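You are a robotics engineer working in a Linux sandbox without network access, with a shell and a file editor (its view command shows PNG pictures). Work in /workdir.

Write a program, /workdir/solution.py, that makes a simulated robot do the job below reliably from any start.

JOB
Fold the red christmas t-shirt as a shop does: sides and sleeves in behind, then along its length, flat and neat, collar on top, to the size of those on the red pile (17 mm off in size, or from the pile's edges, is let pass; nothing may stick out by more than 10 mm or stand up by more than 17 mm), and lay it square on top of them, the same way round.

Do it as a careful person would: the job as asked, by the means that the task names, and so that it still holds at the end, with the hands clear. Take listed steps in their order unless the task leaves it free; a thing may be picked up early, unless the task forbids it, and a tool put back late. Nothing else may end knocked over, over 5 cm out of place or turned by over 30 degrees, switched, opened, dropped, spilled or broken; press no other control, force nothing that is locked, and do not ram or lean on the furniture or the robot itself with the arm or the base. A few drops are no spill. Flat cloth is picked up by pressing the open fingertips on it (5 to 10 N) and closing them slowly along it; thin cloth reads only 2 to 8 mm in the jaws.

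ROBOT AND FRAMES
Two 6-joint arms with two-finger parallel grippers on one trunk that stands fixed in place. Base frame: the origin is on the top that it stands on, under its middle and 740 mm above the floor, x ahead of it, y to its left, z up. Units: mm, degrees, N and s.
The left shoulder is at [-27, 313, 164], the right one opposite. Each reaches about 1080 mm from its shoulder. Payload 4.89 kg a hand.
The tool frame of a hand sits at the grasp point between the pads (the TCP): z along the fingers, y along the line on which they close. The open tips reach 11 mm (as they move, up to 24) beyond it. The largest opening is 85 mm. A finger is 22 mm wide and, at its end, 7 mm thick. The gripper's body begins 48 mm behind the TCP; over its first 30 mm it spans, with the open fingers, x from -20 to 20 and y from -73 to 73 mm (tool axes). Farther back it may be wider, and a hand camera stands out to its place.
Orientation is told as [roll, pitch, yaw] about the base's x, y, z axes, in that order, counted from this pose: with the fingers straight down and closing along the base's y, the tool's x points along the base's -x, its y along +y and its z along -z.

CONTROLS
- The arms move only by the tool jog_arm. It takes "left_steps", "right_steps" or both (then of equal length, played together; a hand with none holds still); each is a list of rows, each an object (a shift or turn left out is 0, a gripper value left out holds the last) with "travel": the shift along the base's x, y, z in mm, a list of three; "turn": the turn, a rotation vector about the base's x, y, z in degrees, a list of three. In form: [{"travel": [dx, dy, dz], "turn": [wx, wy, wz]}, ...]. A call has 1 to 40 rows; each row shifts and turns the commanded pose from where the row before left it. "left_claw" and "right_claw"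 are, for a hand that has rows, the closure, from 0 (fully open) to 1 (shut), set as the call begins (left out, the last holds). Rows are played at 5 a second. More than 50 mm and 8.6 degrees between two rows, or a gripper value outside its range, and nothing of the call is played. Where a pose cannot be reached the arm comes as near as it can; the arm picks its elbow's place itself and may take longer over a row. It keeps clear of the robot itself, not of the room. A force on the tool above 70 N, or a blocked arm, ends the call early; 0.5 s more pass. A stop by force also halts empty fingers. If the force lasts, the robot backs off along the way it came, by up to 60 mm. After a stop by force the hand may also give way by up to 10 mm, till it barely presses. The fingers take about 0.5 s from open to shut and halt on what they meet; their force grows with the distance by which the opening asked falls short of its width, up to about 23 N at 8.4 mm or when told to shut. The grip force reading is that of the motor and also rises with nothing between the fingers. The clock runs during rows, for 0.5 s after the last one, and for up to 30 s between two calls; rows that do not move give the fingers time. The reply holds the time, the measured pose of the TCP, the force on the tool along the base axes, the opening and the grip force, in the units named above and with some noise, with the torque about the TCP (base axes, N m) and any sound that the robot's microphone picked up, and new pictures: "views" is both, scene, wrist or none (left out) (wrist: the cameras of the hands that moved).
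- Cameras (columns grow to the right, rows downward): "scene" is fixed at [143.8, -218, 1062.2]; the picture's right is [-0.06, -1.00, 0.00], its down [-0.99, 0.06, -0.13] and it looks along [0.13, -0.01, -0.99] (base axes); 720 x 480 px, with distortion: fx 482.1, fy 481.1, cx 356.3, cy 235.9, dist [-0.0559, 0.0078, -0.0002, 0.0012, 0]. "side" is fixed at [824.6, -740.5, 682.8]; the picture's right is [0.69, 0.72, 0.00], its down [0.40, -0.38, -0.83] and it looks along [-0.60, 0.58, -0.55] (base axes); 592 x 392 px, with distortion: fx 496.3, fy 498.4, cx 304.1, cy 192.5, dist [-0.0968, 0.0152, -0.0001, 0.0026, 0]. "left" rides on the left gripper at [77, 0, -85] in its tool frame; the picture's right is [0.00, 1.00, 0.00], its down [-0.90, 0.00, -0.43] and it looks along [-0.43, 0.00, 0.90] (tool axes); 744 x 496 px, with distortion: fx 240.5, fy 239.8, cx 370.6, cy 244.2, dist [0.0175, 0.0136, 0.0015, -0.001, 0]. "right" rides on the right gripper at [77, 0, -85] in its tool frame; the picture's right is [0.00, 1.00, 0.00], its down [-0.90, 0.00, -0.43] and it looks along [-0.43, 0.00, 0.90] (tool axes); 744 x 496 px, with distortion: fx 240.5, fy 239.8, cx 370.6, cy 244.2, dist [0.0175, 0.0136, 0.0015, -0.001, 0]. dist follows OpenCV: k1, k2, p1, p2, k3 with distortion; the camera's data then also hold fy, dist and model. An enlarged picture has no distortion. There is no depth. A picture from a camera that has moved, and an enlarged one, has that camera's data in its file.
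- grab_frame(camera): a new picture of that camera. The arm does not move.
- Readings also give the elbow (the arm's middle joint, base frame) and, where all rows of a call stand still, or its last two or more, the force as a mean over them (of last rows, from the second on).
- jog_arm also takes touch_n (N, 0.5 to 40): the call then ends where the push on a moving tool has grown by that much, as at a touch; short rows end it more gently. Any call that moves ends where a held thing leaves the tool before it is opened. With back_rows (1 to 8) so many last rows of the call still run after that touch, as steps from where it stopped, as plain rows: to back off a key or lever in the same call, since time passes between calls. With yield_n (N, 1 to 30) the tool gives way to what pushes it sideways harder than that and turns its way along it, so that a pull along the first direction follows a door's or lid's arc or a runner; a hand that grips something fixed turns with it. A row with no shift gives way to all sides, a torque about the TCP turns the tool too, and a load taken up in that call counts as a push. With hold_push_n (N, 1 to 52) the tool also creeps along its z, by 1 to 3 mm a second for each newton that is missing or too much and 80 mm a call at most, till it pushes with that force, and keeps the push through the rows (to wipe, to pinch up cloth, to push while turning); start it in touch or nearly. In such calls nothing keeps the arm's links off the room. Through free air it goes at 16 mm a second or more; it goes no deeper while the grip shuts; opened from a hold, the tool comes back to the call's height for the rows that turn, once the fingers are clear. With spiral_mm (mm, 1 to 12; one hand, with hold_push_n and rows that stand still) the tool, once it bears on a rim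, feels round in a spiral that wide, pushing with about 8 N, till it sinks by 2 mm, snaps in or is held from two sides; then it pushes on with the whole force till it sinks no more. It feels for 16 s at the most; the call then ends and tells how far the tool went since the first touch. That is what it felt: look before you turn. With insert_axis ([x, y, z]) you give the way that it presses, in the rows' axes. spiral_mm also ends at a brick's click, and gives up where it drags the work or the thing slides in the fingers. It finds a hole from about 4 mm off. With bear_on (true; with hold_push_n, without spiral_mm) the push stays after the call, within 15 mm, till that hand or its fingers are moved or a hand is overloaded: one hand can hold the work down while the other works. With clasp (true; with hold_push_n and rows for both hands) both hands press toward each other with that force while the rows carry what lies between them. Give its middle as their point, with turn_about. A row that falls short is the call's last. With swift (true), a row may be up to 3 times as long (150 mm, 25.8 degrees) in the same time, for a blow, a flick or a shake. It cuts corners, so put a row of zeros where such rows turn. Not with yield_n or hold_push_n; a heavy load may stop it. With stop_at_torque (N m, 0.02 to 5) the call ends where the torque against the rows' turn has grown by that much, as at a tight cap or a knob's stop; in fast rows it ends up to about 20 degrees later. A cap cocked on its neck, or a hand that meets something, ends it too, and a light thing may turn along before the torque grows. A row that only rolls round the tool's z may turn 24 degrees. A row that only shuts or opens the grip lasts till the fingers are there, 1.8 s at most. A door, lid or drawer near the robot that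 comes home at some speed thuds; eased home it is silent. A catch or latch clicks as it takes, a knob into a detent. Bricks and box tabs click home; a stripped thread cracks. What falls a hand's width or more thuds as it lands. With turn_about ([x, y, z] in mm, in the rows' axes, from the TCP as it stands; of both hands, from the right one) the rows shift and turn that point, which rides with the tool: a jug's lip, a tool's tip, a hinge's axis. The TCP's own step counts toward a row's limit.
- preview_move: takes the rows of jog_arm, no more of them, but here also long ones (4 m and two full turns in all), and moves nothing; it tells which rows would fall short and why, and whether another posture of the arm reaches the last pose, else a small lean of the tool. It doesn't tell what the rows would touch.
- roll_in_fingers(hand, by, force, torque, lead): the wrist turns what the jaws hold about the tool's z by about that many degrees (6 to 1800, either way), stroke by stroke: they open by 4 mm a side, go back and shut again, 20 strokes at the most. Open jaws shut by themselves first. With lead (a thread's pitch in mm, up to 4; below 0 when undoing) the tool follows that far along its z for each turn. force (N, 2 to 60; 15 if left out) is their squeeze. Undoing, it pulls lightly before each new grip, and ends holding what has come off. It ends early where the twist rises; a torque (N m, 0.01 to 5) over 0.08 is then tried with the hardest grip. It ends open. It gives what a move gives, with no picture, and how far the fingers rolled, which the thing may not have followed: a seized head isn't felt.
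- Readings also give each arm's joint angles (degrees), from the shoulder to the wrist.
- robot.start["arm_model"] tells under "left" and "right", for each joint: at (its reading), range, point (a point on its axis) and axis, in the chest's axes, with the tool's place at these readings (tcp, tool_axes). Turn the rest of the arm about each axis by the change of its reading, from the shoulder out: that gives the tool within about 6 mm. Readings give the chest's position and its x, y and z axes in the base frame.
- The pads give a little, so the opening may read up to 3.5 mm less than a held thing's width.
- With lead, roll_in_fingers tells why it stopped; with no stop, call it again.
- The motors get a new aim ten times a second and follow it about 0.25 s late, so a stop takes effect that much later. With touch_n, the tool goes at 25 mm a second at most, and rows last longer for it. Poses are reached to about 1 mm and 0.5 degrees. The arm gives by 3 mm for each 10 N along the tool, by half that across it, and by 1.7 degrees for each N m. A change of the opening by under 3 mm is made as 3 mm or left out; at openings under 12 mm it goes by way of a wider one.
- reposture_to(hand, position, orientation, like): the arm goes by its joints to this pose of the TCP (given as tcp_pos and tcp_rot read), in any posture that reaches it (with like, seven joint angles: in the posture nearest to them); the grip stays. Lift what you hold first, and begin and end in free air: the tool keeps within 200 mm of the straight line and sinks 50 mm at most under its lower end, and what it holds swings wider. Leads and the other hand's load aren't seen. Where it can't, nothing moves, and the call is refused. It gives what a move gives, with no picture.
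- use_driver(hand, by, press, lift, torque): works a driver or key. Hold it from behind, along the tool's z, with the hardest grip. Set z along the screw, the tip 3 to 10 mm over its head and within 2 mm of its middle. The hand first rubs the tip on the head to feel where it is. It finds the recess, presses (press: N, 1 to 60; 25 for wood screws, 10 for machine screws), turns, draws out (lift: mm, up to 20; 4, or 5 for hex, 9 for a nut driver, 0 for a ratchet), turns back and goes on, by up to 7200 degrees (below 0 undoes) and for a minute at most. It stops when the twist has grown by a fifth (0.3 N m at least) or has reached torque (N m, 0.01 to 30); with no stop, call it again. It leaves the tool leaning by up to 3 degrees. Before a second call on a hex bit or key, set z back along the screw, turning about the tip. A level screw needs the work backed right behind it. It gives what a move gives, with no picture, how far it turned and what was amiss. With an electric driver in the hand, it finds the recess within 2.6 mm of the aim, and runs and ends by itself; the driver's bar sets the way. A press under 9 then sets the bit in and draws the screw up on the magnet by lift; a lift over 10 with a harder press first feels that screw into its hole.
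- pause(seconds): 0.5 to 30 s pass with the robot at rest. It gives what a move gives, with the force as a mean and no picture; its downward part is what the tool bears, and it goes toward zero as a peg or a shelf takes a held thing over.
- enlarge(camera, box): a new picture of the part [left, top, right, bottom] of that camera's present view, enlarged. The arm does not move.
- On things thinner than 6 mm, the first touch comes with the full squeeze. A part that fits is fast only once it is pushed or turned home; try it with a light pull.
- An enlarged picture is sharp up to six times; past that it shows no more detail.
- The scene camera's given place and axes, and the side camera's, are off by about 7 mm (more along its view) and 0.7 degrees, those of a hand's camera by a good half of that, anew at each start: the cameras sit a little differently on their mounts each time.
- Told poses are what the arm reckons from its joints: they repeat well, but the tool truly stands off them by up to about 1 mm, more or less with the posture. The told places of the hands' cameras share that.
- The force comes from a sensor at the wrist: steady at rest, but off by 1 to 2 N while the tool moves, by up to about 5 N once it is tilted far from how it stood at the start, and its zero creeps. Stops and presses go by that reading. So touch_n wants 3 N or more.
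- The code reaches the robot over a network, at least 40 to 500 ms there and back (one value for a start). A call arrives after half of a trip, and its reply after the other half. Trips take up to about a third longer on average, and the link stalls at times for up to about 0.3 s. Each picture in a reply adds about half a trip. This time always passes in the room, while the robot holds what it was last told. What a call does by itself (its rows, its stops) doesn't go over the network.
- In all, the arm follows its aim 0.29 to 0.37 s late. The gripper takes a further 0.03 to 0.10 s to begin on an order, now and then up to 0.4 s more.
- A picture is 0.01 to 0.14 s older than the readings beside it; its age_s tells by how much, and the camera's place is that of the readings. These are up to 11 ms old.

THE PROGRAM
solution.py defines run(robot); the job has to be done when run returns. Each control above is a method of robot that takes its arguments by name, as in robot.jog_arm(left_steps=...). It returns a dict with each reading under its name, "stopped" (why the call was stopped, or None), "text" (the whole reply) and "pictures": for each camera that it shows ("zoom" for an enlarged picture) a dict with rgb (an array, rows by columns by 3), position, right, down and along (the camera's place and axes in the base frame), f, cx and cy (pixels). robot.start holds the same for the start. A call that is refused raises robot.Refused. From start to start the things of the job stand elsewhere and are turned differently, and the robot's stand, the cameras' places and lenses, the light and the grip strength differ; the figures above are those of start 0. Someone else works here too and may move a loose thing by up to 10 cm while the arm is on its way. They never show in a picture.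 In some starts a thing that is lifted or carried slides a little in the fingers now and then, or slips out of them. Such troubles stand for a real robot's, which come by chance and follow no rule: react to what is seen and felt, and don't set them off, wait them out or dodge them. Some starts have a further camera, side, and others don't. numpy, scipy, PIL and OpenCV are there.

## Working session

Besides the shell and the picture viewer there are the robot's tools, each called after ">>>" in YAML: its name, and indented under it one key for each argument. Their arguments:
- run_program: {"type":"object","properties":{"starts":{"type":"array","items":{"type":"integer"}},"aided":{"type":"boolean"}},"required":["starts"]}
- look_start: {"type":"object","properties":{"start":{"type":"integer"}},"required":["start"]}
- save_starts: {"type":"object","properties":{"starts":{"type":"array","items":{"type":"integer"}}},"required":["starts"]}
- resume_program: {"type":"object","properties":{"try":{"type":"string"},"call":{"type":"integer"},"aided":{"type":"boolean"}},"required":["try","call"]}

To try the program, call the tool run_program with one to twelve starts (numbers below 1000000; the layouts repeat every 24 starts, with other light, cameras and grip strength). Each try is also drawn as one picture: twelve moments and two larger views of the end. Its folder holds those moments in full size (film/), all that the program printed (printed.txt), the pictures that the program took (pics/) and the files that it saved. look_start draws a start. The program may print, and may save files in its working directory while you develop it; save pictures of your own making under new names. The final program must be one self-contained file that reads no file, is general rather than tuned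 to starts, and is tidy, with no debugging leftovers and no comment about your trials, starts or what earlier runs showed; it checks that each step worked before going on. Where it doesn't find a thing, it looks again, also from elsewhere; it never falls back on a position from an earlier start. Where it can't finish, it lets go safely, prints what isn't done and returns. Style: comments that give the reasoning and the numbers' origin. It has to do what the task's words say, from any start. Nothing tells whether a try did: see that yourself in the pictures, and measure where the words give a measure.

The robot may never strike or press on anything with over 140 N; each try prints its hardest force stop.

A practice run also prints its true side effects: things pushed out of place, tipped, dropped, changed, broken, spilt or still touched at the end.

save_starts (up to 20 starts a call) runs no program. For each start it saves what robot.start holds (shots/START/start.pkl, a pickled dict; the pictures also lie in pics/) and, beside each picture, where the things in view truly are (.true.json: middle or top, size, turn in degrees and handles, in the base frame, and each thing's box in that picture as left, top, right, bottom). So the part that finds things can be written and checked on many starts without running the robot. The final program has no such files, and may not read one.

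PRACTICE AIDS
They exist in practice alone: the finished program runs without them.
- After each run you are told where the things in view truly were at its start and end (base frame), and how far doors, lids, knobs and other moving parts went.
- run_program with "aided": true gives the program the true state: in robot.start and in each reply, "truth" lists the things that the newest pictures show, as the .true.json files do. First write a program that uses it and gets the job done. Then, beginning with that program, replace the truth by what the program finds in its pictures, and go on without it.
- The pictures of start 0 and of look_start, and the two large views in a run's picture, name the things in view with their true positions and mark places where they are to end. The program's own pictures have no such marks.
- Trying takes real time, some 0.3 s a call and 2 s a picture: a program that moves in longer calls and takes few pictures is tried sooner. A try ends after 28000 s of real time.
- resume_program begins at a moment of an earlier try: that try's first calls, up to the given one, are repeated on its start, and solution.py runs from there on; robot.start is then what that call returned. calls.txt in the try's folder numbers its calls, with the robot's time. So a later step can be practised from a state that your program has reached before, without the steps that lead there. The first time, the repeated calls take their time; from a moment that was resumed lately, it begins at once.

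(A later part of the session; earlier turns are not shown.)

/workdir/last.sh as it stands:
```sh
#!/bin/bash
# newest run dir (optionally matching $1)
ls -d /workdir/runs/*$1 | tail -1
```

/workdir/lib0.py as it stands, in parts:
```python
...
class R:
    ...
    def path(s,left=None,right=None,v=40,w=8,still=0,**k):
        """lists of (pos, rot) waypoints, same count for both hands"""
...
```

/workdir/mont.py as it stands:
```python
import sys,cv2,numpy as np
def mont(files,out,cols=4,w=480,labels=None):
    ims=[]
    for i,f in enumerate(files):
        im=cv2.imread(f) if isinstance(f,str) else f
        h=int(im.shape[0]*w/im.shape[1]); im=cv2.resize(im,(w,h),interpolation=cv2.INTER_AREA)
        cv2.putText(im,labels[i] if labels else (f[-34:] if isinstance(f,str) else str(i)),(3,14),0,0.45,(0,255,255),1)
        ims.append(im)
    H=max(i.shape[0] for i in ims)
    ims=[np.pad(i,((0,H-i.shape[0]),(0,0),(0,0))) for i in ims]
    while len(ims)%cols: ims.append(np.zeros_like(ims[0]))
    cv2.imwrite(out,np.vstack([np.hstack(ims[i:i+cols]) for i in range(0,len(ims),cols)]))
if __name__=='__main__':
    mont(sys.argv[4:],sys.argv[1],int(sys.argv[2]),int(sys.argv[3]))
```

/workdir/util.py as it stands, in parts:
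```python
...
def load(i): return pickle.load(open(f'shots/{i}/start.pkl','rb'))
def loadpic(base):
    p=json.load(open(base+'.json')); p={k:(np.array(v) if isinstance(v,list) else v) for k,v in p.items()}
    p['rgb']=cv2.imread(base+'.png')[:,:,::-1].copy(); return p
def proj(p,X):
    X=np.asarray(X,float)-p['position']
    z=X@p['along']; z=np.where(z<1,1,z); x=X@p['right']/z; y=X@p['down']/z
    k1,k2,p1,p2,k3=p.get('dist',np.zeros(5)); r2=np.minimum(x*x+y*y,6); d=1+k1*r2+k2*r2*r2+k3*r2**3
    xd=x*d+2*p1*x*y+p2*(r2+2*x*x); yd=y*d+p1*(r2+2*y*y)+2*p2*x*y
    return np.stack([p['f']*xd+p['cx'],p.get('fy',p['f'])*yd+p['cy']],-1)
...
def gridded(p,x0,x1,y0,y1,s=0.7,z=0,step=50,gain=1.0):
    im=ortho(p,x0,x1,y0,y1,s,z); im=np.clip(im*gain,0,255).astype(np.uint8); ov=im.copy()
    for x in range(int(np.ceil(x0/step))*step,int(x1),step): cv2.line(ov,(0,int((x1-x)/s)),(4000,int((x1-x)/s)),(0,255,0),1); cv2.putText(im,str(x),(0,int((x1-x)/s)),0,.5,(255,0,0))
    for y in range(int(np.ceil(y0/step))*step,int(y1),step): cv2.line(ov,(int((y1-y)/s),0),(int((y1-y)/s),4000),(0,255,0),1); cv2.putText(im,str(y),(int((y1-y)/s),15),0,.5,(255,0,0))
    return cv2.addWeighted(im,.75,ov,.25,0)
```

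>>> run_program:
  starts: [16,20,14,8]
  aided: true

```text
start 16: the program ran to its end; ended at 42 s after 17 calls; force stops 0; side effects: none; picture: runs/008_start16/film.png
truly, at the start (base frame, mm): red christmas t-shirt middle [257.0, 42.0, 26.0], its own corners (two of the hem, then the upper outer ends) [[276.0, 43.0, 1.0], [222.0, 82.0, 1.0], [187.0, 106.0, 5.0], [347.0, 2.0, 1.0]], the middle of its top edge [210.0, 147.0, 1.0], 24% lying open; folded red t-shirt middle [267.0, -276.0, 31.0], turned -99.0 degrees; folded red t-shirt middle [277.0, -279.0, 10.0], turned -101.0 degrees
truly, at the end (base frame, mm): red christmas t-shirt middle [419.0, 79.0, 9.0], its own corners (two of the hem, then the upper outer ends) [[231.0, -96.0, 5.0], [207.0, 213.0, 10.0], [428.0, 227.0, 2.0], [501.0, -58.0, 6.0]], the middle of its top edge [474.0, 109.0, 2.0], 70% lying open; folded red t-shirt middle [267.0, -276.0, 31.0], turned -99.0 degrees; folded red t-shirt middle [277.0, -279.0, 10.0], turned -101.0 degrees

start 20: the program ran to its end; ended at 38 s after 16 calls; force stops 0; side effects: none; picture: runs/008_start20/film.png
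truly, at the start (base frame, mm): red christmas t-shirt middle [243.0, 8.0, 26.0], its own corners (two of the hem, then the upper outer ends) [[260.0, 0.0, 1.0], [228.0, 59.0, 1.0], [208.0, 96.0, 5.0], [306.0, -68.0, 1.0]], the middle of its top edge [247.0, 123.0, 1.0], 24% lying open; folded red t-shirt middle [264.0, -224.0, 31.0], turned -70.0 degrees; folded red t-shirt middle [272.0, -215.0, 10.0], turned -72.0 degrees
truly, at the end (base frame, mm): red christmas t-shirt middle [365.0, 98.0, 4.0], its own corners (two of the hem, then the upper outer ends) [[533.0, -49.0, 19.0], [570.0, 253.0, 16.0], [235.0, 326.0, 11.0], [251.0, -64.0, 19.0]], the middle of its top edge [173.0, 83.0, 2.0], 88% lying open; folded red t-shirt middle [264.0, -224.0, 31.0], turned -70.0 degrees

start 14: the program ran to its end; ended at 54 s after 17 calls; force stops 0; side effects: none; picture: runs/008_start14/film.png
truly, at the start (base frame, mm): red christmas t-shirt middle [238.0, 142.0, 26.0], its own corners (two of the hem, then the upper outer ends) [[257.0, 142.0, 1.0], [204.0, 183.0, 1.0], [170.0, 208.0, 5.0], [327.0, 99.0, 1.0]], the middle of its top edge [194.0, 248.0, 1.0], 24% lying open; folded red t-shirt middle [251.0, -272.0, 31.0], turned -74.0 degrees; folded red t-shirt middle [261.0, -261.0, 10.0], turned -76.0 degrees
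truly, at the end (base frame, mm): red christmas t-shirt middle [427.0, 322.0, 22.0], its own corners (two of the hem, then the upper outer ends) [[535.0, 271.0, 36.0], [305.0, 263.0, 11.0], [430.0, 252.0, 11.0], [310.0, 275.0, 17.0]], the middle of its top edge [464.0, 233.0, 8.0], 22% lying open; folded red t-shirt middle [251.0, -272.0, 31.0], turned -74.0 degrees; folded red t-shirt middle [261.0, -261.0, 10.0], turned -76.0 degrees

start 8: the program ran to its end; ended at 37 s after 16 calls; force stops 0; side effects: none; picture: runs/008_start8/film.png
truly, at the start (base frame, mm): red christmas t-shirt middle [227.0, 110.0, 26.0], its own corners (two of the hem, then the upper outer ends) [[243.0, 100.0, 1.0], [221.0, 163.0, 1.0], [206.0, 202.0, 5.0], [278.0, 25.0, 1.0]], the middle of its top edge [248.0, 223.0, 1.0], 24% lying open
truly, at the end (base frame, mm): red christmas t-shirt middle [348.0, -27.0, 17.0], its own corners (two of the hem, then the upper outer ends) [[250.0, -110.0, 23.0], [213.0, -42.0, 2.0], [178.0, 38.0, 6.0], [501.0, -82.0, 6.0]], the middle of its top edge [401.0, 49.0, 2.0], 38% lying open
```

```bash
cd /workdir; F=""; for s in 16 20 14 8; do D=$(./last.sh t$s); P=$D/pics; F="$F $(ls $P/*_left.png | tail -4 | head -1) $(ls $P/*_side.png | tail -1) $(ls $P/*_left.png | tail -1)"; tail -1 $D/log.txt; done; python3 mont.py v/a.png 3 600 $F;  grep -v '  T' $(./last.sh t20)/log.txt | cut -c1-200 | tail -13
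```

```text
225.24384927749634
185.41287183761597
258.10884380340576
197.1523883342743
 [364. 218.]
 [488. -39.]] [538. 205.   2.]
20.4s t 19.1 stop None | l [202.6, 199.0, 23.3] [0.6, -0.2, -89.9] F[-0.4, 1.5, 7.2] gap 43.2 g0.9 | r [258.1, -44.3, 24.0] [0.0, -0.3, 89.9] F[-1.2, 0.4, 8.6] gap 43.6 g2.0
10.9s t 20.9 stop None | l [203.5, 198.6, 25.8] [0.5, -0.2, -90.1] F[1.0, 0.1, 6.0] gap 6.0 g4.9 | r [257.9, -44.1, 26.5] [0.1, -0.5, 90.0] F[-1.6, 1.3, 8.7] gap 3.2 g28.4
18.2s t 23.9 stop None | l [248.8, 219.5, 447.3] [-0.3, 0.1, -90.2] F[0.1, 0.4, -1.2] gap 3.6 g28.5 | r [250.5, -20.8, 446.9] [-0.1, 0.7, 89.9] F[0.1, 0.2, -0.7] gap 3.2 g28.2
13.1s t 26.4 stop stopped in row 10 (right hand): the force on the tool changed by as much as was asked; the commanded pose now lies on the row's line, as far along as the tool got | l [249.6, 252.8, 
     ["stopped in row 10 (right hand): the force on the tool changed by as much as was asked; the commanded pose now lies on the row's line, as far along as the tool got"]
pic side
23.9s t 31.5 stop None | l [539.9, 249.7, 34.0] [-0.4, 0.0, -90.1] F[-1.1, -1.3, 0.3] gap 3.6 g29.5 | r [540.5, -50.2, 33.8] [-0.3, 0.5, 89.9] F[-0.3, 1.5, 0.6] gap 3.2 g28.3
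5.9s t 32.6 stop None | l [540.7, 250.7, 34.2] [-0.3, 0.0, -90.1] F[-0.3, -0.6, 0.0] gap 33.5 g0.1 | r [540.4, -51.2, 33.7] [-0.4, 0.5, 89.9] F[0.1, 0.4, -0.1] gap 34.4 g0.1
10.9s t 36.5 stop None | l [478.9, 99.0, 379.1] [-0.2, 15.0, -0.1] F[-0.8, 1.3, -0.4] gap 42.8 g0.1 | r [399.7, -449.8, 380.9] [0.0, 0.1, 0.1] F[-0.1, 0.1, -0.5] gap 42.4 g0.1
1.7s t 37.9 stop None | l [478.9, 99.2, 379.0] [-0.2, 15.1, -0.1] F[-0.8, 1.1, -0.4] gap 84.8 g0.0 | r [399.8, -450.1, 380.9] [0.1, 0.1, 0.1] F[-0.2, 0.4, -0.3] gap 42.4 g0.0
185.41287183761597
```

View /workdir/v/a.png

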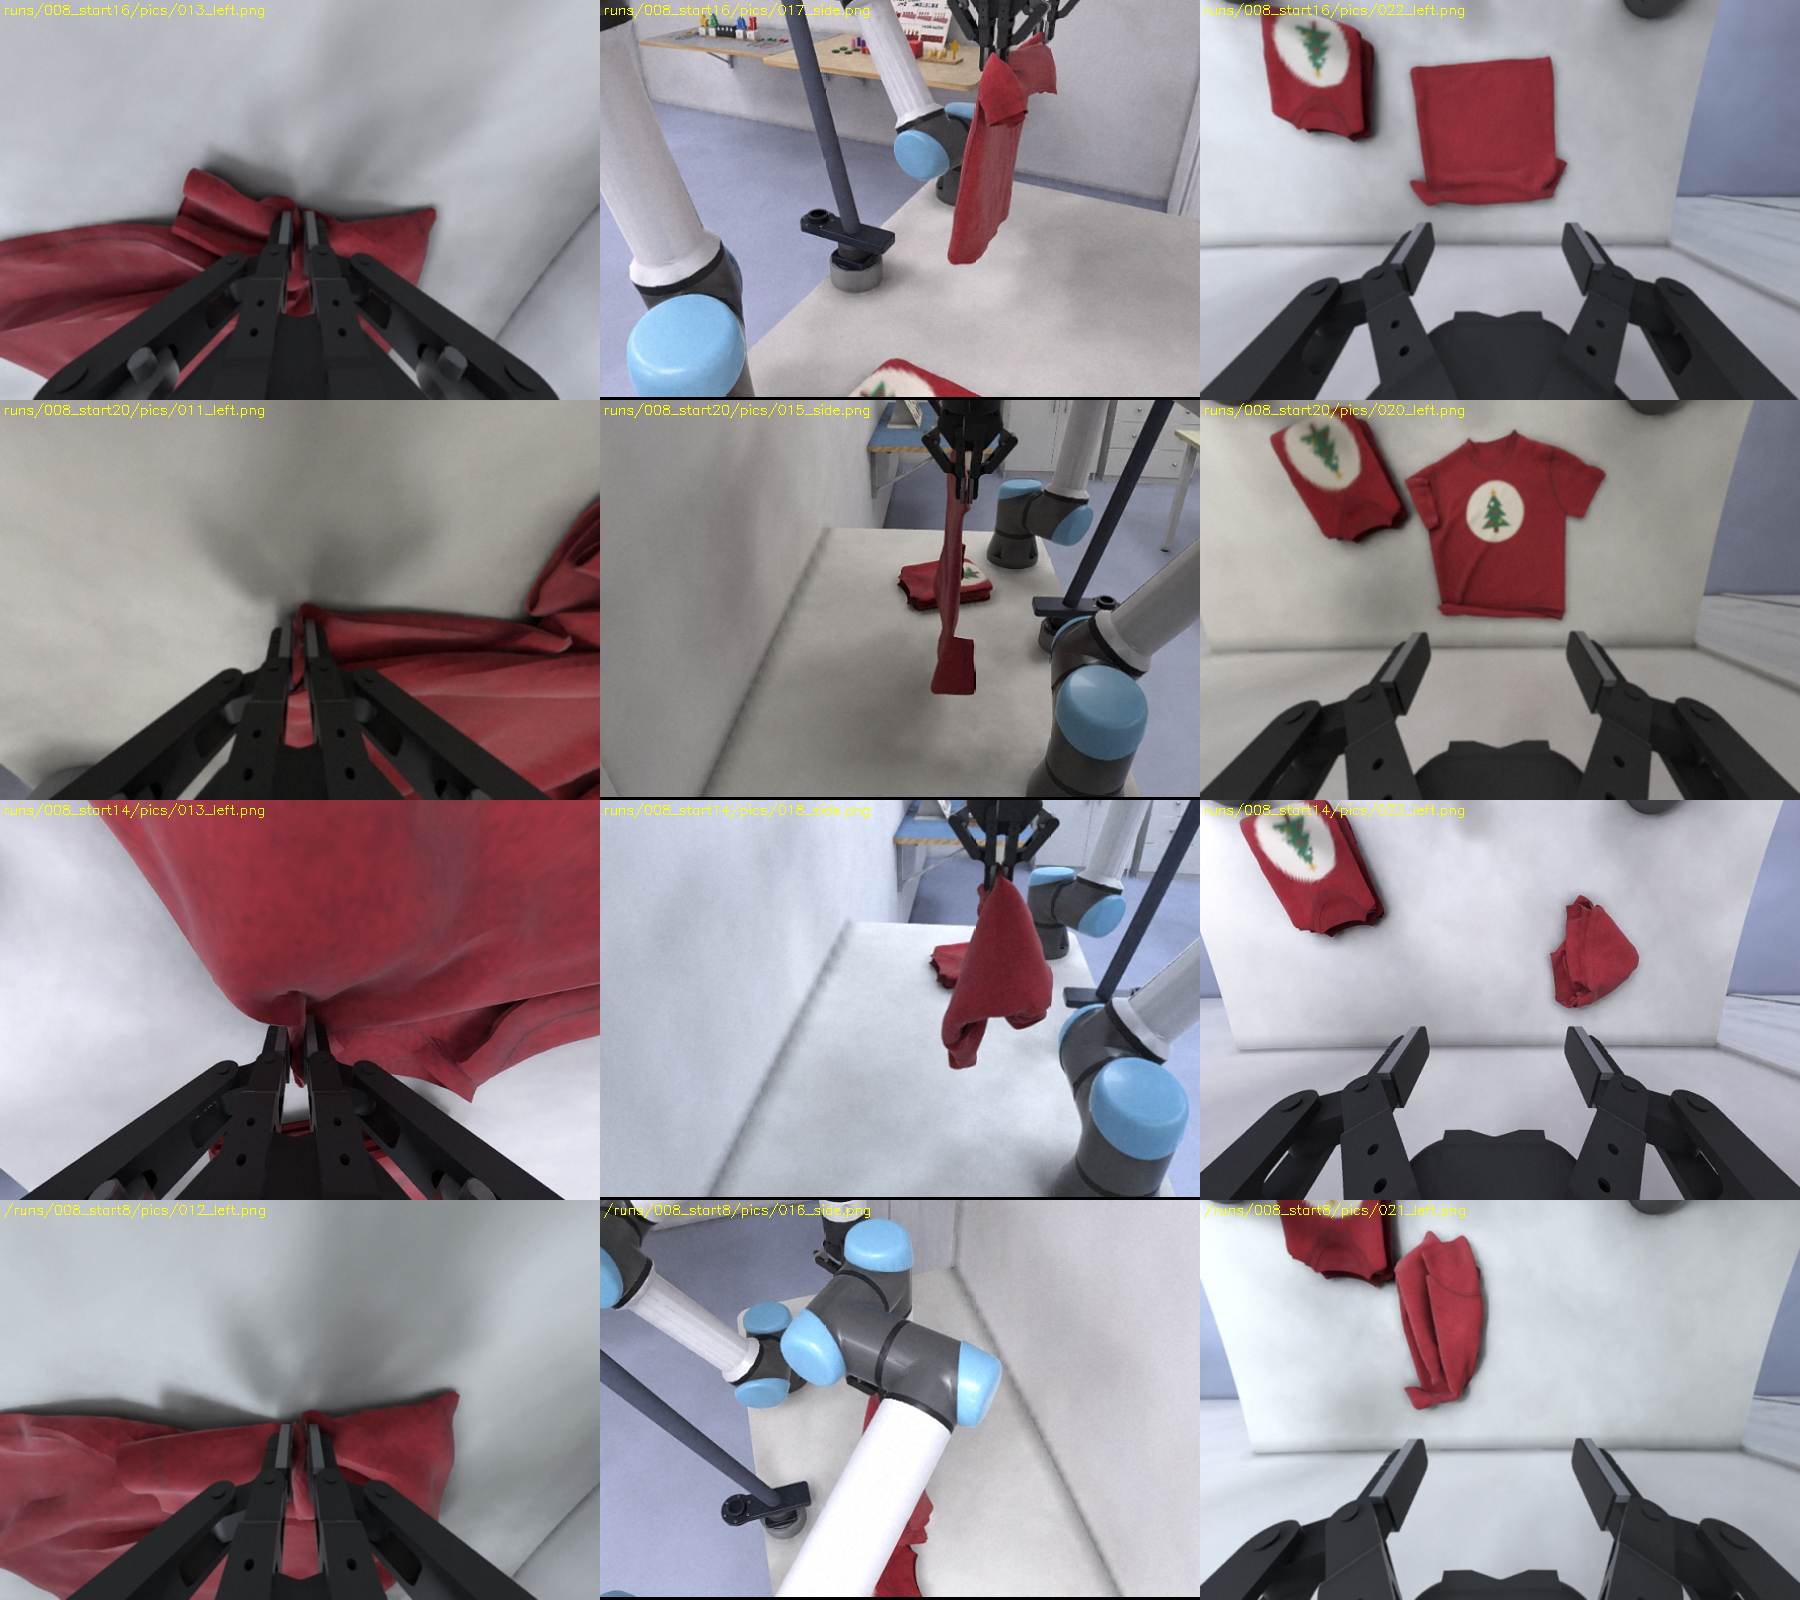

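```bash
cd /workdir; cat > lg.py <<'E'
import sys,re
for l in open(sys.argv[1]).read().split('\n')[int(sys.argv[2]) if len(sys.argv)>2 else 0:]:
    if l.startswith('    T'): continue
    l=re.sub(r'(\d)\.\d\b(?=[,\]])',r'\1',l).replace('stop None','').replace(', ',',')
    l=re.sub(r'stop stopped.*?\|','STOP |',l)
    print(l[:210])
E
python3 lg.py runs/008_start14/log.txt | head -22; echo; python3 lg.py runs/008_start8/log.txt | sed -n 10,17p; python3 - <<'E'
from util import *
import glob
a=gridded(loadpic('runs/008_start20/pics/020_left'),120,620,-130,380,.55,gain=1.5)
b=gridded(loadpic(sorted(glob.glob('runs/008_start20/pics/*scene.png'))[-1][:-4]),120,620,-130,380,.55,gain=1.5)
cv2.imwrite('v/a.png',np.hstack([a,b]))
E
```

```text
3.1s t 4.5  | l [163,242,67] [0,0,-56] F[0,1,0] gap 51.1 g0.0 | r [349,104,55] [0,0,122] F[0,0,0] gap 51.1 g0.1
     ["left hand out of reach,approached as far as the arm can: row 18 (row 18: the arm would meet the robot's body; short by 13.0 mm and 0.0 degrees)"]
4.0s t 6.1  | l [163,242,62] [0,0,-56] F[-0,1,-0] gap 51.1 g0.0 | r [349,104,50] [0,0,122] F[0,-0,0] gap 51.1 g0.0
37.3s t 12.9 STOP | l [198,229,59] [2,-3,-56] F[-0,0,-0] gap 0.0 g21.9 | r [350,104,28] [0,0,122] F[-0,-0,2] gap 1.6 g27.1
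     ['left hand out of reach,approached as far as the arm can: row 2 (row 2: joint 3 at its end (1 is at the shoulder); short by 0.0 mm and 0.0 degrees)','stops so far: 1','stopped in row 2 (left hand): the ar
23.1s t 16.4  | l [250,210,449] [0,-0,-89] F[0,1,-1] gap 0.0 g21.5 | r [250,-59,449] [0,0,90] F[0,0,-1] gap 1.6 g26.8
     ['stops so far: 1']
25.4s t 21.1  | l [540,240,34] [0,-0,-89] F[-0,0,-0] gap 0.0 g22.0 | r [490,-36,33] [0,0,89] F[-0,-0,0] gap 1.6 g26.5
     ['stops so far: 1']
8.4s t 22.7  | l [540,240,34] [0,-0,-89] F[-0,0,-0] gap 34.0 g0.0 | r [489,-36,33] [0,0,89] F[-0,-0,0] gap 33.7 g0.1
     ['stops so far: 1']
[[200. -96.]
 [222.  14.]
 [324. -68.]
 [449. -66.]] [ 299. -134.    2.]
27.1s t 28.2  | l [215,-87,25] [0,0,-90] F[2,0,9] gap 44.5 g2.9 | r [481,26,22] [0,0,89] F[-0,-0,1] gap 42.8 g0.0
     ['stops so far: 1']
16.2s t 30.6  | l [215,-87,29] [0,0,-90] F[3,-0,12] gap 7.6 g24.4 | r [481,27,24] [0,0,89] F[-0,-0,1] gap 0.0 g20.8
     ['stops so far: 1']
13.6s t 32.5  | l [213,-86,122] [0,0,-90] F[-0,0,-1] gap 6.8 g22.0 | r [481,27,124] [-0,0,89] F[0,0,-0] gap 0.0 g21.5
     ['stops so far: 1']
19.7s t 36.0  | l [249,239,450] [-0,-0,-89] F[0,0,-1] gap 6.8 g21.5 | r [249,-40,450] [-0,0,89] F[0,0,-0] gap 0.0 g20.9

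 [350. 219.]
 [492. -34.]] [537. 213.   2.]
12.4s t 18.0  | l [446,234,26] [-0,-0,-90] F[-3,1,16] gap 43.5 g3.4 | r [512,48,25] [0,-0,90] F[-1,-0,9] gap 43.5 g2.2
14.7s t 19.9  | l [446,234,28] [0,-0,-90] F[-1,-1,14] gap 8.8 g6.4 | r [511,49,27] [0,-0,90] F[-2,0,11] gap 4.4 g34.9
26.8s t 23.5  | l [248,220,444] [0,0,-89] F[0,-0,0] gap 7.5 g3.5 | r [249,-20,445] [-0,0,90] F[-0,0,-0] gap 4.4 g35.1
12.4s t 25.3 STOP | l [250,238,446] [-0,0,-89] F[0,-0,0] gap 0.0 g8.9 | r [250,-38,447] [-0,0,90] F[-0,0,-0] gap 4.4 g34.2
     ["stopped in row 6 (right hand): the force on the tool changed by as much as was asked; the commanded pose now lies on the row's line,as far along as the tool got"]
pic side
```

View /workdir/v/a.png

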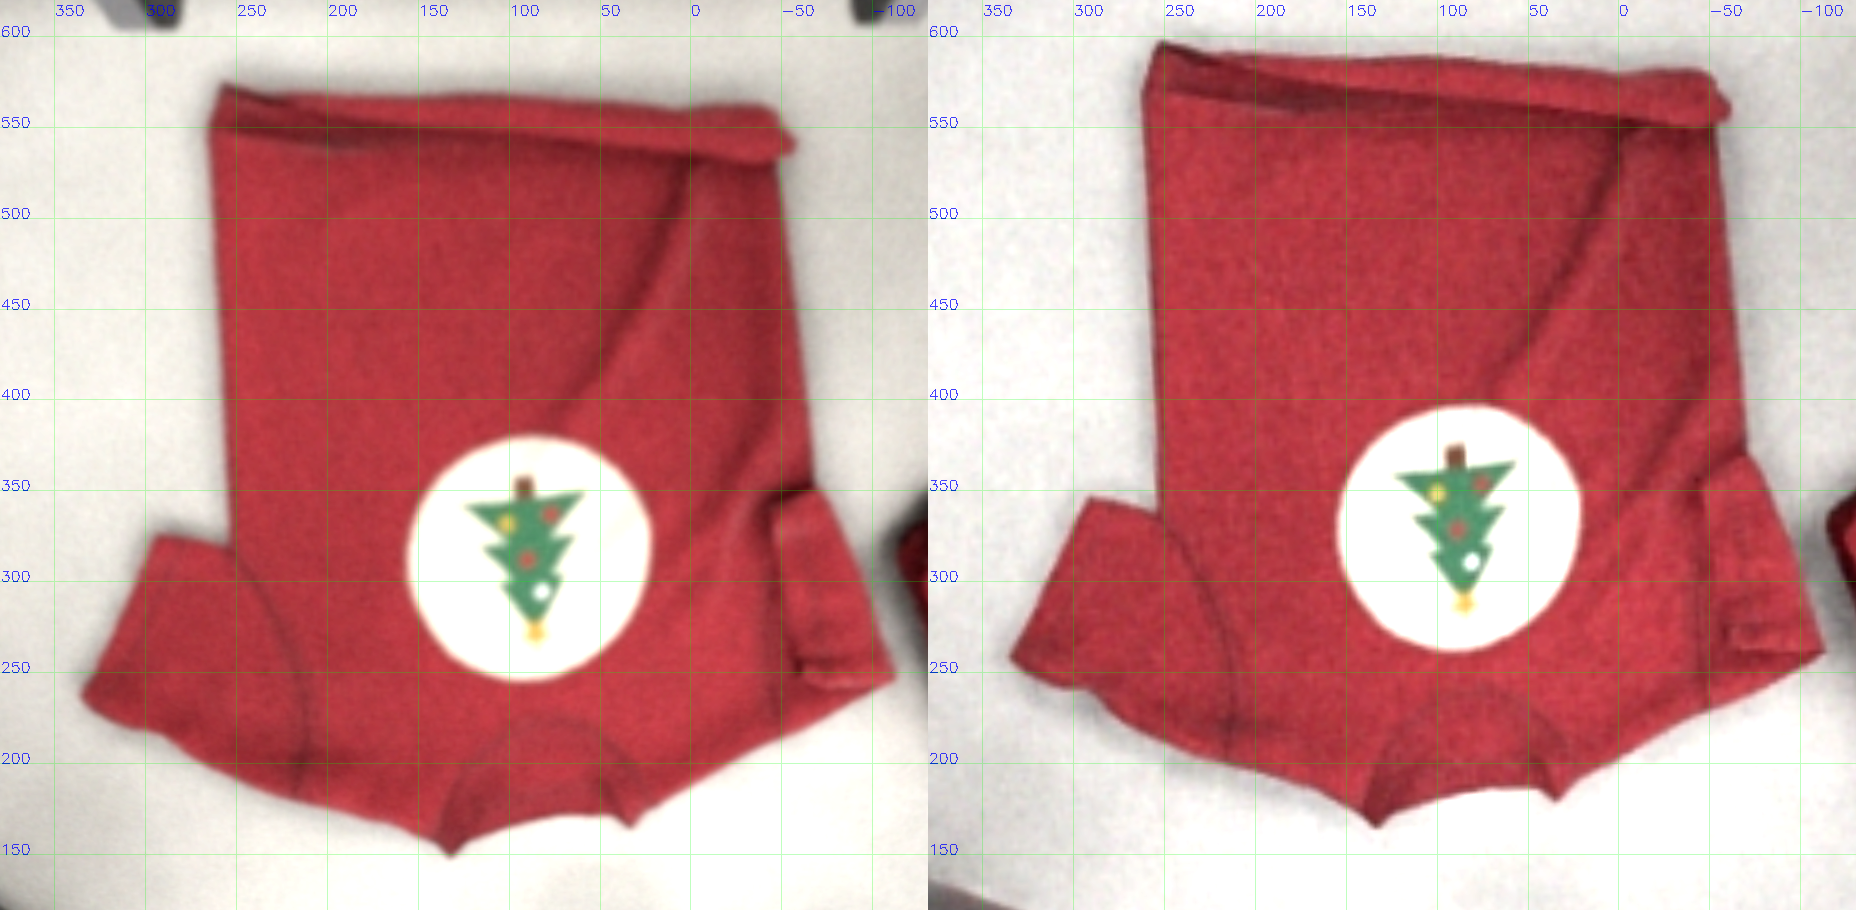

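```bash
cd /workdir
python3 - <<'E'
from util import *
import glob
for i in range(24):
    d={}
    for f in glob.glob(f'shots/{i}/pics/*.true.json'):
        for t in json.load(open(f))['things']: d[t['centre'][2]]=t
    h=d[26.0]['centre']
    if 31.0 in d:
        t=d[31.0]; a=np.radians(t['yaw']); c=np.array(t['centre'][:2]); ax=np.array([-np.sin(a),np.cos(a)]); e=np.array([np.cos(a),np.sin(a)])
        K=np.array([c+ax*s*114+e*q*94 for s in(1,-1) for q in (1,-1)])
        k=K[np.argmin(abs(K[:,1]))]
        print(i,'heap',h[:2],'pile',c,t['yaw'],'collar end',(c+114*ax).round(),'fold end',(c-114*ax).round(),'inner corner',k.round(), 'lower',d.get(10.0,{}).get('centre'))
    else: print(i,'heap',h[:2])
E
python3 - <<'E'
import sys; sys.path.insert(0,'/workdir')
from util import *
ims=[]
for s,cam in ((6,'side'),(4,'side'),(9,'side'),(15,'side'),(13,'scene'),(6,'scene')):
    p=load(s)['pictures'][cam]; im=cv2.resize(p['rgb'][:,:,::-1],None,fx=2,fy=2,interpolation=cv2.INTER_CUBIC)
    def line(a,b,c): 
        P=(proj(p,np.linspace(a,b,20))*2+.5).astype(np.int32); cv2.polylines(im,[P],False,c,1)
    line([0,0,0],[0,0,900],(0,255,0))
    for z in (0,50,100,200,400,600,800):
        line([-100,0,z],[100,0,z],(0,0,255)); line([0,-50,z],[0,50,z],(255,0,0))
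    ims.append(im)
from mont import mont
mont(ims,'v/a.png',3,660)
E
```

```text
0 heap [228.0, -138.0]
1 heap [124.0, -143.0]
2 heap [160.0, -120.0] pile [264. 175.] 86.0 collar end [150. 183.] fold end [378. 167.] inner corner [371.  73.] lower [254.0, 176.0, 10.0]
3 heap [191.0, -65.0]
4 heap [137.0, -179.0] pile [217. 195.] 62.0 collar end [116. 249.] fold end [318. 141.] inner corner [274.  58.] lower [208.0, 191.0, 10.0]
5 heap [250.0, 126.0] pile [ 209. -223.] -64.0 collar end [ 311. -173.] fold end [ 107. -273.] inner corner [270. -89.] lower [216.0, -218.0, 10.0]
6 heap [217.0, 20.0] pile [308. 364.] 91.0 collar end [194. 362.] fold end [422. 366.] inner corner [196. 268.] lower [298.0, 361.0, 10.0]
7 heap [176.0, -181.0] pile [218. 152.] 65.0 collar end [115. 200.] fold end [321. 104.] inner corner [282.  19.] lower [209.0, 148.0, 10.0]
8 heap [227.0, 110.0]
9 heap [218.0, 116.0]
10 heap [186.0, 91.0]
11 heap [206.0, 66.0] pile [ 197. -207.] -83.0 collar end [ 310. -193.] fold end [  84. -221.] inner corner [ 299. -100.] lower None
12 heap [267.0, -135.0]
13 heap [123.0, 162.0] pile [ 176. -175.] -72.0 collar end [ 284. -140.] fold end [  68. -210.] inner corner [255. -50.] lower [185.0, -165.0, 10.0]
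14 heap [238.0, 142.0] pile [ 251. -272.] -74.0 collar end [ 361. -241.] fold end [ 141. -303.] inner corner [ 335. -150.] lower [261.0, -261.0, 10.0]
15 heap [184.0, 138.0]
16 heap [257.0, 42.0] pile [ 267. -276.] -99.0 collar end [ 380. -294.] fold end [ 154. -258.] inner corner [ 169. -165.] lower [277.0, -279.0, 10.0]
17 heap [220.0, 128.0]
18 heap [191.0, 17.0]
19 heap [165.0, -84.0] pile [297. 217.] 88.0 collar end [183. 221.] fold end [411. 213.] inner corner [408. 119.] lower [287.0, 216.0, 10.0]
20 heap [243.0, 8.0] pile [ 264. -224.] -70.0 collar end [ 371. -185.] fold end [ 157. -263.] inner corner [339. -97.] lower [272.0, -215.0, 10.0]
21 heap [193.0, -69.0] pile [282. 212.] 102.0 collar end [170. 188.] fold end [394. 236.] inner corner [190.  96.] lower [272.0, 200.0, 10.0]
22 heap [158.0, 199.0]
23 heap [208.0, 193.0] pile [ 264. -119.] -109.0 collar end [ 372. -156.] fold end [156. -82.] inner corner [187.   7.] lower [273.0, -117.0, 10.0]
```

View /workdir/v/a.png

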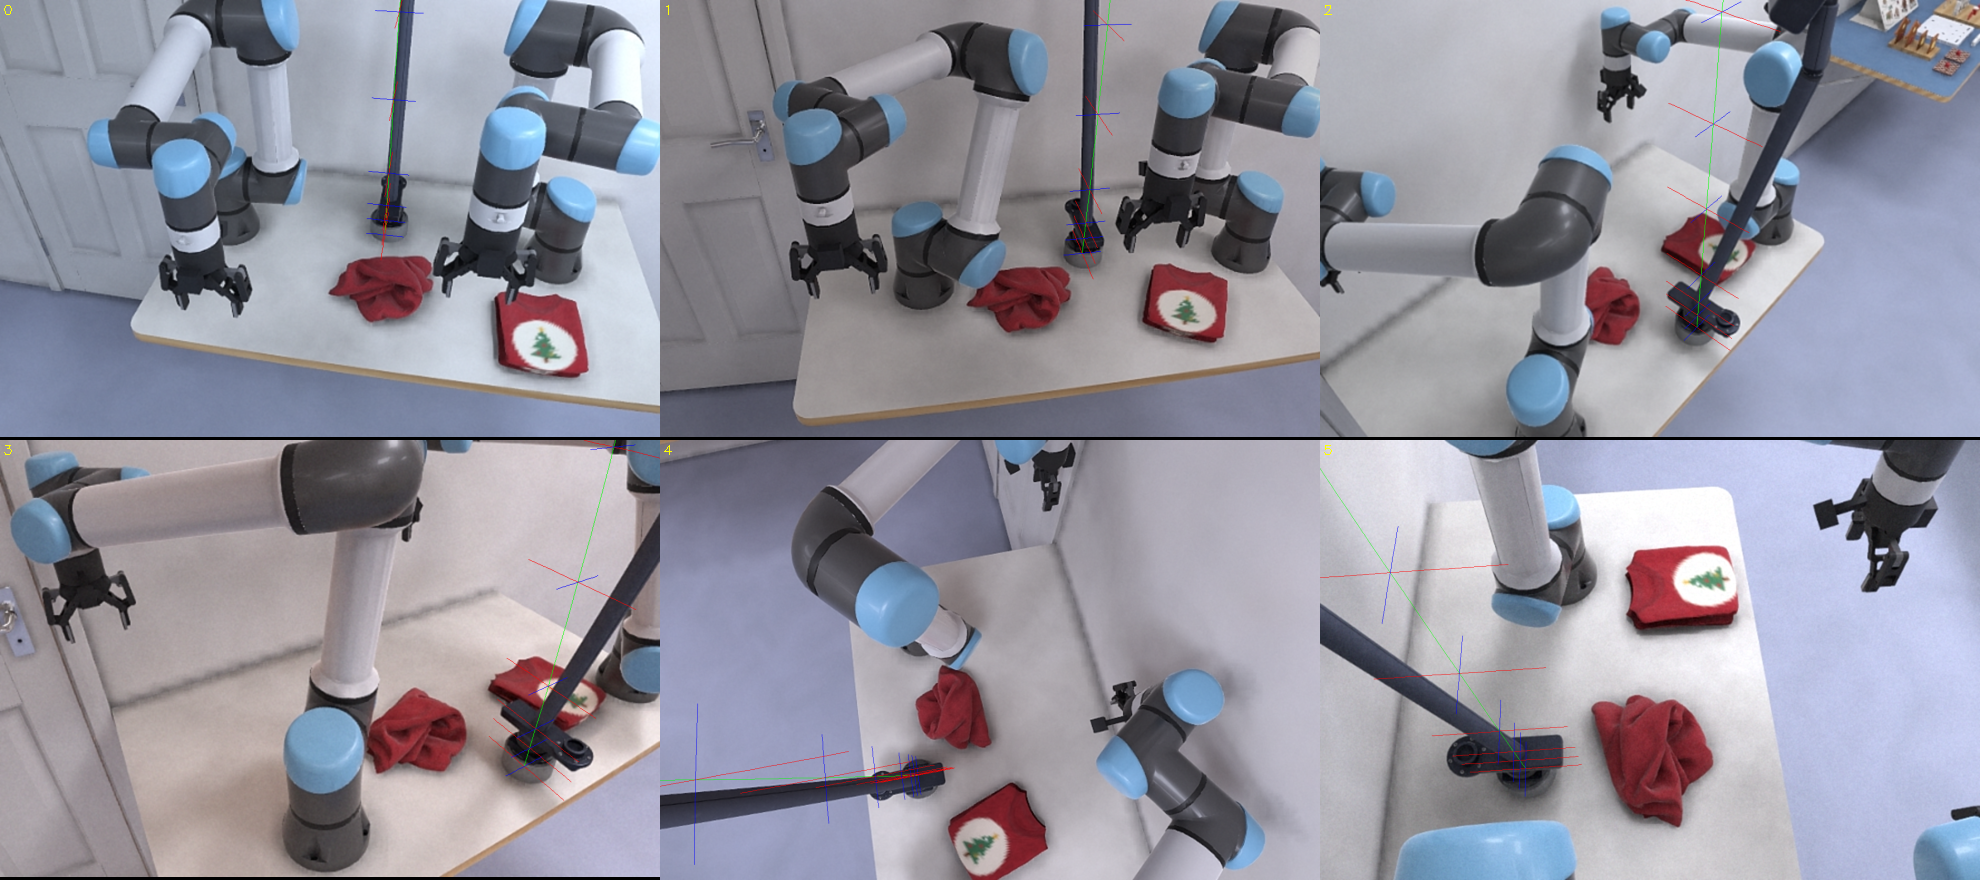

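```bash
cd /workdir; cat > lib1.py <<'E'
import numpy as np, cv2, time, pickle, os
from scipy.spatial.transform import Rotation as Rot
START=int(os.getcwd().split('start')[-1]) if 'start' in os.getcwd() else 0
BASE={'left':np.array([60.,420]),'right':np.array([60.,-420])}
def log(*a):
    with open('log.txt','a') as f: print(*a,file=f)
def unit(v): return np.asarray(v,float)/np.linalg.norm(v)
def rpy(r,p,y): return Rot.from_euler('xyz',[r,p,y],degrees=True)
def ori(yaw,lean=(0,0)):
    """lean: vector (deg) in xy toward which the wrist leans"""
    return Rot.from_rotvec([-lean[1],lean[0],0],degrees=True)*Rot.from_euler('z',yaw,degrees=True)
def tool_z(o): return o.apply([0,0,-1])
TIP=24
def P(x,y,z,yaw,lean=(0,0)): return np.array([x,y,z,yaw,*lean],float)
def pose(h,w):
    """w = tip xyz,yaw,lean -> tcp pos, rot with automatic lean away from the own base"""
    lean=w[4:6].copy(); d=unit(w[:2]-BASE[h])
    for i in range(60):
        o=ori(w[3],lean); W=w[:3]-tool_z(o)*(242+TIP)
        if np.linalg.norm(W[:2]-BASE[h])>=272: break
        lean=lean+d
    return w[:3]-tool_z(o)*TIP,o
class R:
    def __init__(s,robot):
        s.r=robot; s.last=robot.start; s.w={}
        for h in BASE:
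            o=s.rot(h); z=tool_z(o); t=np.degrees(np.arccos(min(1,-z[2]))); lean=-unit(z[:2]+1e-9)*t
            yaw=(ori(0,lean).inv()*o).as_rotvec(degrees=True)[2]
            s.w[h]=P(*(s.pos(h)+z*TIP),yaw,lean)
    def pos(s,h): return np.array(s.last[h+'_tcp_pos'],float)
    def rot(s,h): return rpy(*s.last[h+'_tcp_rot'])
    def show(s,tag=''):
        l=s.last
        log(tag,'t',l['time_s'],*[f"| {h[0]} {l[h+'_tcp_pos']} {l[h+'_tcp_rot']} F{l[h+'_wrist_force']} gap {l[h+'_finger_gap']} g{l[h+'_grip_force']}" for h in ('left','right')])
        ex=[x for x in l['text'].split('\n') if not x.startswith(('left_','right_','chest','time_s','left joints','right joints','stops so'))]
        if ex: log('    ',ex)
        if l.get('truth'):
            t=l['truth'][0]; log('    T',t.get('own_corners'),t.get('neck'),t.get('lies_open'),t.get('top_z'))
    def call(s,tag='',**k):
        t=time.time()
        s.last=s.r.jog_arm(**k); s.show(tag+' %.0fs'%(time.time()-t)); return s.last
    def path(s,left=None,right=None,v=45,w=8,still=0,tag='',**k):
        G={h:g for h,g in (('left',left),('right',right)) if g is not None}
        cur={h:(s.pos(h),s.rot(h)) for h in G}; rows={h:[] for h in G}
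        for i in range(len(next(iter(G.values())))):
            n=1
            while True:
                new={};ok=True
                for h,g in G.items():
                    c=cur[h];rr=[]
                    for j in range(1,n+1):
                        q=pose(h,s.w[h]+(g[i]-s.w[h])*j/n)
                        dp=q[0]-c[0]; dr=(q[1]*c[1].inv()).as_rotvec(degrees=True); c=q
                        if np.linalg.norm(dp)>v or np.linalg.norm(dr)>w: ok=False
                        rr.append({'travel':dp.tolist(),'turn':dr.tolist()})
                    new[h]=(rr,c)
                if ok or n>80: break
                n+=1
            for h in G: rows[h]+=new[h][0]; cur[h]=new[h][1]; s.w[h]=G[h][i].copy()
        for h in G: rows[h]+=[{}]*still
        N=len(rows[h]); views=k.pop('views',None)
        for a in range(0,N,40):
            kk=dict(k)
            if views and a+40>=N: kk['views']=views
            s.call(tag,**{h+'_steps':rows[h][a:a+40] for h in G},**kk)
        for h in G: s.w[h][:3]=s.pos(h)+tool_z(s.rot(h))*TIP
        return s.last
    def T(s):
        t=s.last['truth'][0]; return np.array(t['own_corners'])[:,:2],np.array(t['neck'])[:2]
    def up(s,h,dz): return s.w[h]+[0,0,dz,0,0,0]
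    def pinch(s,left=None,right=None,op=40,z=-1.,views=None):
        G={h:g for h,g in (('left',left),('right',right)) if g is not None}
        s.path(**{h:[P(*g[0],80,g[1]),P(*g[0],z+10,g[1]),P(*g[0],z+2,g[1]),P(*g[0],z,g[1])] for h,g in G.items()},**{h+'_claw':1-op/85 for h in G},tag='down',**({'views':views} if views else {}))
        s.call('shut',**{h+'_steps':[{'travel':[0,0,1]}]*2 for h in G},**{h+'_claw':1 for h in G},**({'views':views} if views else {}))
        for h in G: s.w[h][2]+=2
    def release(s,*hs,op=25,**k):
        s.call('open',**{h+'_steps':[{}] for h in hs},**{h+'_claw':1-op/85 for h in hs},**k)
    def zoom(s,c,half=220,cam='side'):
        p=s.r.start['pictures'].get(cam) or CAMS[cam]; X=np.array([*c,20])[:3]-p['position']; z=X@p['along']
        u=p['cx']+p['f']*(X@p['right'])/z; v=p['cy']+p['f']*(X@p['down'])/z; d=half*p['f']/z; H,W=p['rgb'].shape[:2]
        try: s.r.enlarge(camera=cam,box=[int(max(0,u-d)),int(max(0,v-d*.67)),int(min(W,u+d)),int(min(H,v+d*.67))])
        except Exception as e: log('zoom',e)
    def look(s,h,x,y,z=330):
        o='right' if h=='left' else 'left'; sg=1 if o=='left' else -1
        s.path(**{h:[s.up(h,70),P(x,y,z,0,(15,0))],o:[s.up(o,70),P(400,sg*400,300,s.w[o][3])]},tag='look')
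        s.call(**{h+'_steps':[{}]*2,h+'_claw':0},views='wrist')
E
cat > e7.py <<'E'
def survey(r):
    r.path(left=[P(450,500,350,0)],right=[P(450,-330,300,0)])
    out=[]
    for z in (0,30,80,150,250,350,450):
        for tilt in (-30,-15,0,10,20,30,40,55):
          for side in (0,-25,25):
            if side and tilt not in (0,20): continue
            d=unit([.8,.6]); lean=d*tilt+np.array([-d[1],d[0]])*side; o=ori(37+90 if 0 else 37,lean)
            def ok(rad):
                p0=np.array([*(BASE['right']+d*480),z])-tool_z(o)*TIP; p1=np.array([*(BASE['right']+d*rad),z])-tool_z(o)*TIP
                t=r.r.preview_move(right_steps=[{'travel':(p0-r.pos('right')).tolist(),'turn':(o*r.rot('right').inv()).as_rotvec(degrees=True).tolist()},{'travel':(p1-p0).tolist()}])['text']
                return t.startswith('every'),t
            lo,hi=40,460;txt=''
            for i in range(7):
                m=(lo+hi)/2; g,t=ok(m)
                if g: hi=m
                else: lo=m;txt=t
            out.append((z,tilt,side,hi,txt))
    pickle.dump(out,open('survey.pkl','wb'))
def run(robot):
    r=R(robot); t0=time.time()
    if START==0: return survey(r)
    var=(START-16)//24
    t=robot.start['truth'][0]
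    c=np.array(t['centre'][:2]); n=np.array(t['neck'][:2])
    a=np.arctan2(*(n-c)[::-1])-np.arctan2(113,21)
    M=np.array([[np.cos(a),-np.sin(a)],[np.sin(a),np.cos(a)]])
    p1=c+M@(np.array([220,235])-[227,110]); p2=c+M@(np.array([300,18])-[227,110])
    ya=np.degrees(a)
    r.pinch((p1,ya-90),(p2,ya+90),op=50,z=1)
    W=[(250,430),(140,400),(150,335),(300,245),(450,65)]
    r.path(left=[P(x,220,z,-90) for x,z in W]+[P(540,240,10,-90,(30,0))],right=[P(x,-55,z,90) for x,z in W]+[P(490,-36,10,90,(30,0))],left_claw=1,right_claw=1,tag='lay1')
    r.release('left','right')
    r.path(left=[r.up('left',60)+[20,0,0,0,0,0]],right=[r.up('right',60)+[20,0,0,0,0,0]],views='scene')
    C,N=r.T()
    op=[40,40,30,30,50,50][var]; ins=[8,8,6,6,8,8][var]; lean=[35,0,35,0,35,0][var]
    e=unit(C[1]-C[0]); d=np.array([e[1],-e[0]]); th=np.degrees(np.arctan2(d[1],d[0]))
    r.path(left=[P(260,50,100,th)],right=[P(500,-50,100,th+180)])
    r.pinch((C[0]+e*ins+d*16,th),(C[3]+e*(ins+5)-d*12,th+180),op=op,views='wrist')
    r.path(left=[r.up('left',150),P(500,270,470,-90)],right=[r.up('right',150),P(500,0,500,90)],left_claw=1,right_claw=1,tag='lift')
    r.path(left=[P(500,300,470,-90)],right=[P(500,-60,510,90)],v=6,touch_n=3,tag='stretch'); r.zoom((500,130,300),350)
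    a,b=r.w['left'][1]-2,r.w['right'][1]+2
    xf=230; lh=70-ins-op/2+10; ls=153-ins-op/2+5
    L=[P(570,a,420,-90),P(540,a,330,-90),P(400,a,200,-90),P(xf+40,a,70,-90)]
    Q=[P(570,b,470,90),P(520,b,385,90),P(370,b,255,90),P(xf-10,b,130,90)]
    for al in (135,100,65,35,0):
        s_,c_=np.sin(np.radians(al)),np.cos(np.radians(al)); k=(1-al/135)*lean
        L.append(P(xf+lh*c_-10*(1-al/135),a,10+lh*s_*.9,-90,(k,0))); Q.append(P(xf+ls*c_-10*(1-al/135),b,10+ls*s_*.9,90,(k,0)))
    r.path(left=L,right=Q,tag='lay2'); r.zoom((380,80))
    r.release('left','right')
    r.path(left=[r.w['left']+[30,0,8,0,0,0]],right=[r.w['right']+[30,0,8,0,0,0]],v=15)
    r.look('left',480,80); r.zoom((380,80))
    C,N=r.T()
    r.pinch((C[1]+[-ins,-16],-90),(C[2]+[-ins-5,12],90),op=op,views='wrist')
    x2=xf+185; L=[];Q=[]; a,b=r.w['left'][1],r.w['right'][1]
    lh=C[1][0]-x2-ins-op/2+10; ls=C[2][0]-x2-ins-op/2+5
    for al in (25,55,90,125,155,180):
        s_,c_=np.sin(np.radians(al)),np.cos(np.radians(al)); k=-al/180*lean*.7
        L.append(P(x2+lh*c_+10*al/180,a,10+lh*s_*.85,-90,(k,0))); Q.append(P(x2+ls*c_+10*al/180,b,12+ls*s_*.85,90,(k,0)))
    r.path(left=L,right=Q,tag='fold2',left_claw=1,right_claw=1); r.zoom((380,80))
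    r.release('left','right')
    r.path(left=[r.w['left']+[-30,0,8,0,0,0]],right=[r.w['right']+[-30,0,8,0,0,0]],v=15)
    r.look('left',430,80,280); r.zoom((330,80))
    log(time.time()-t0)
E
cat lib1.py e7.py > solution.py
```

```text
(no output)
```

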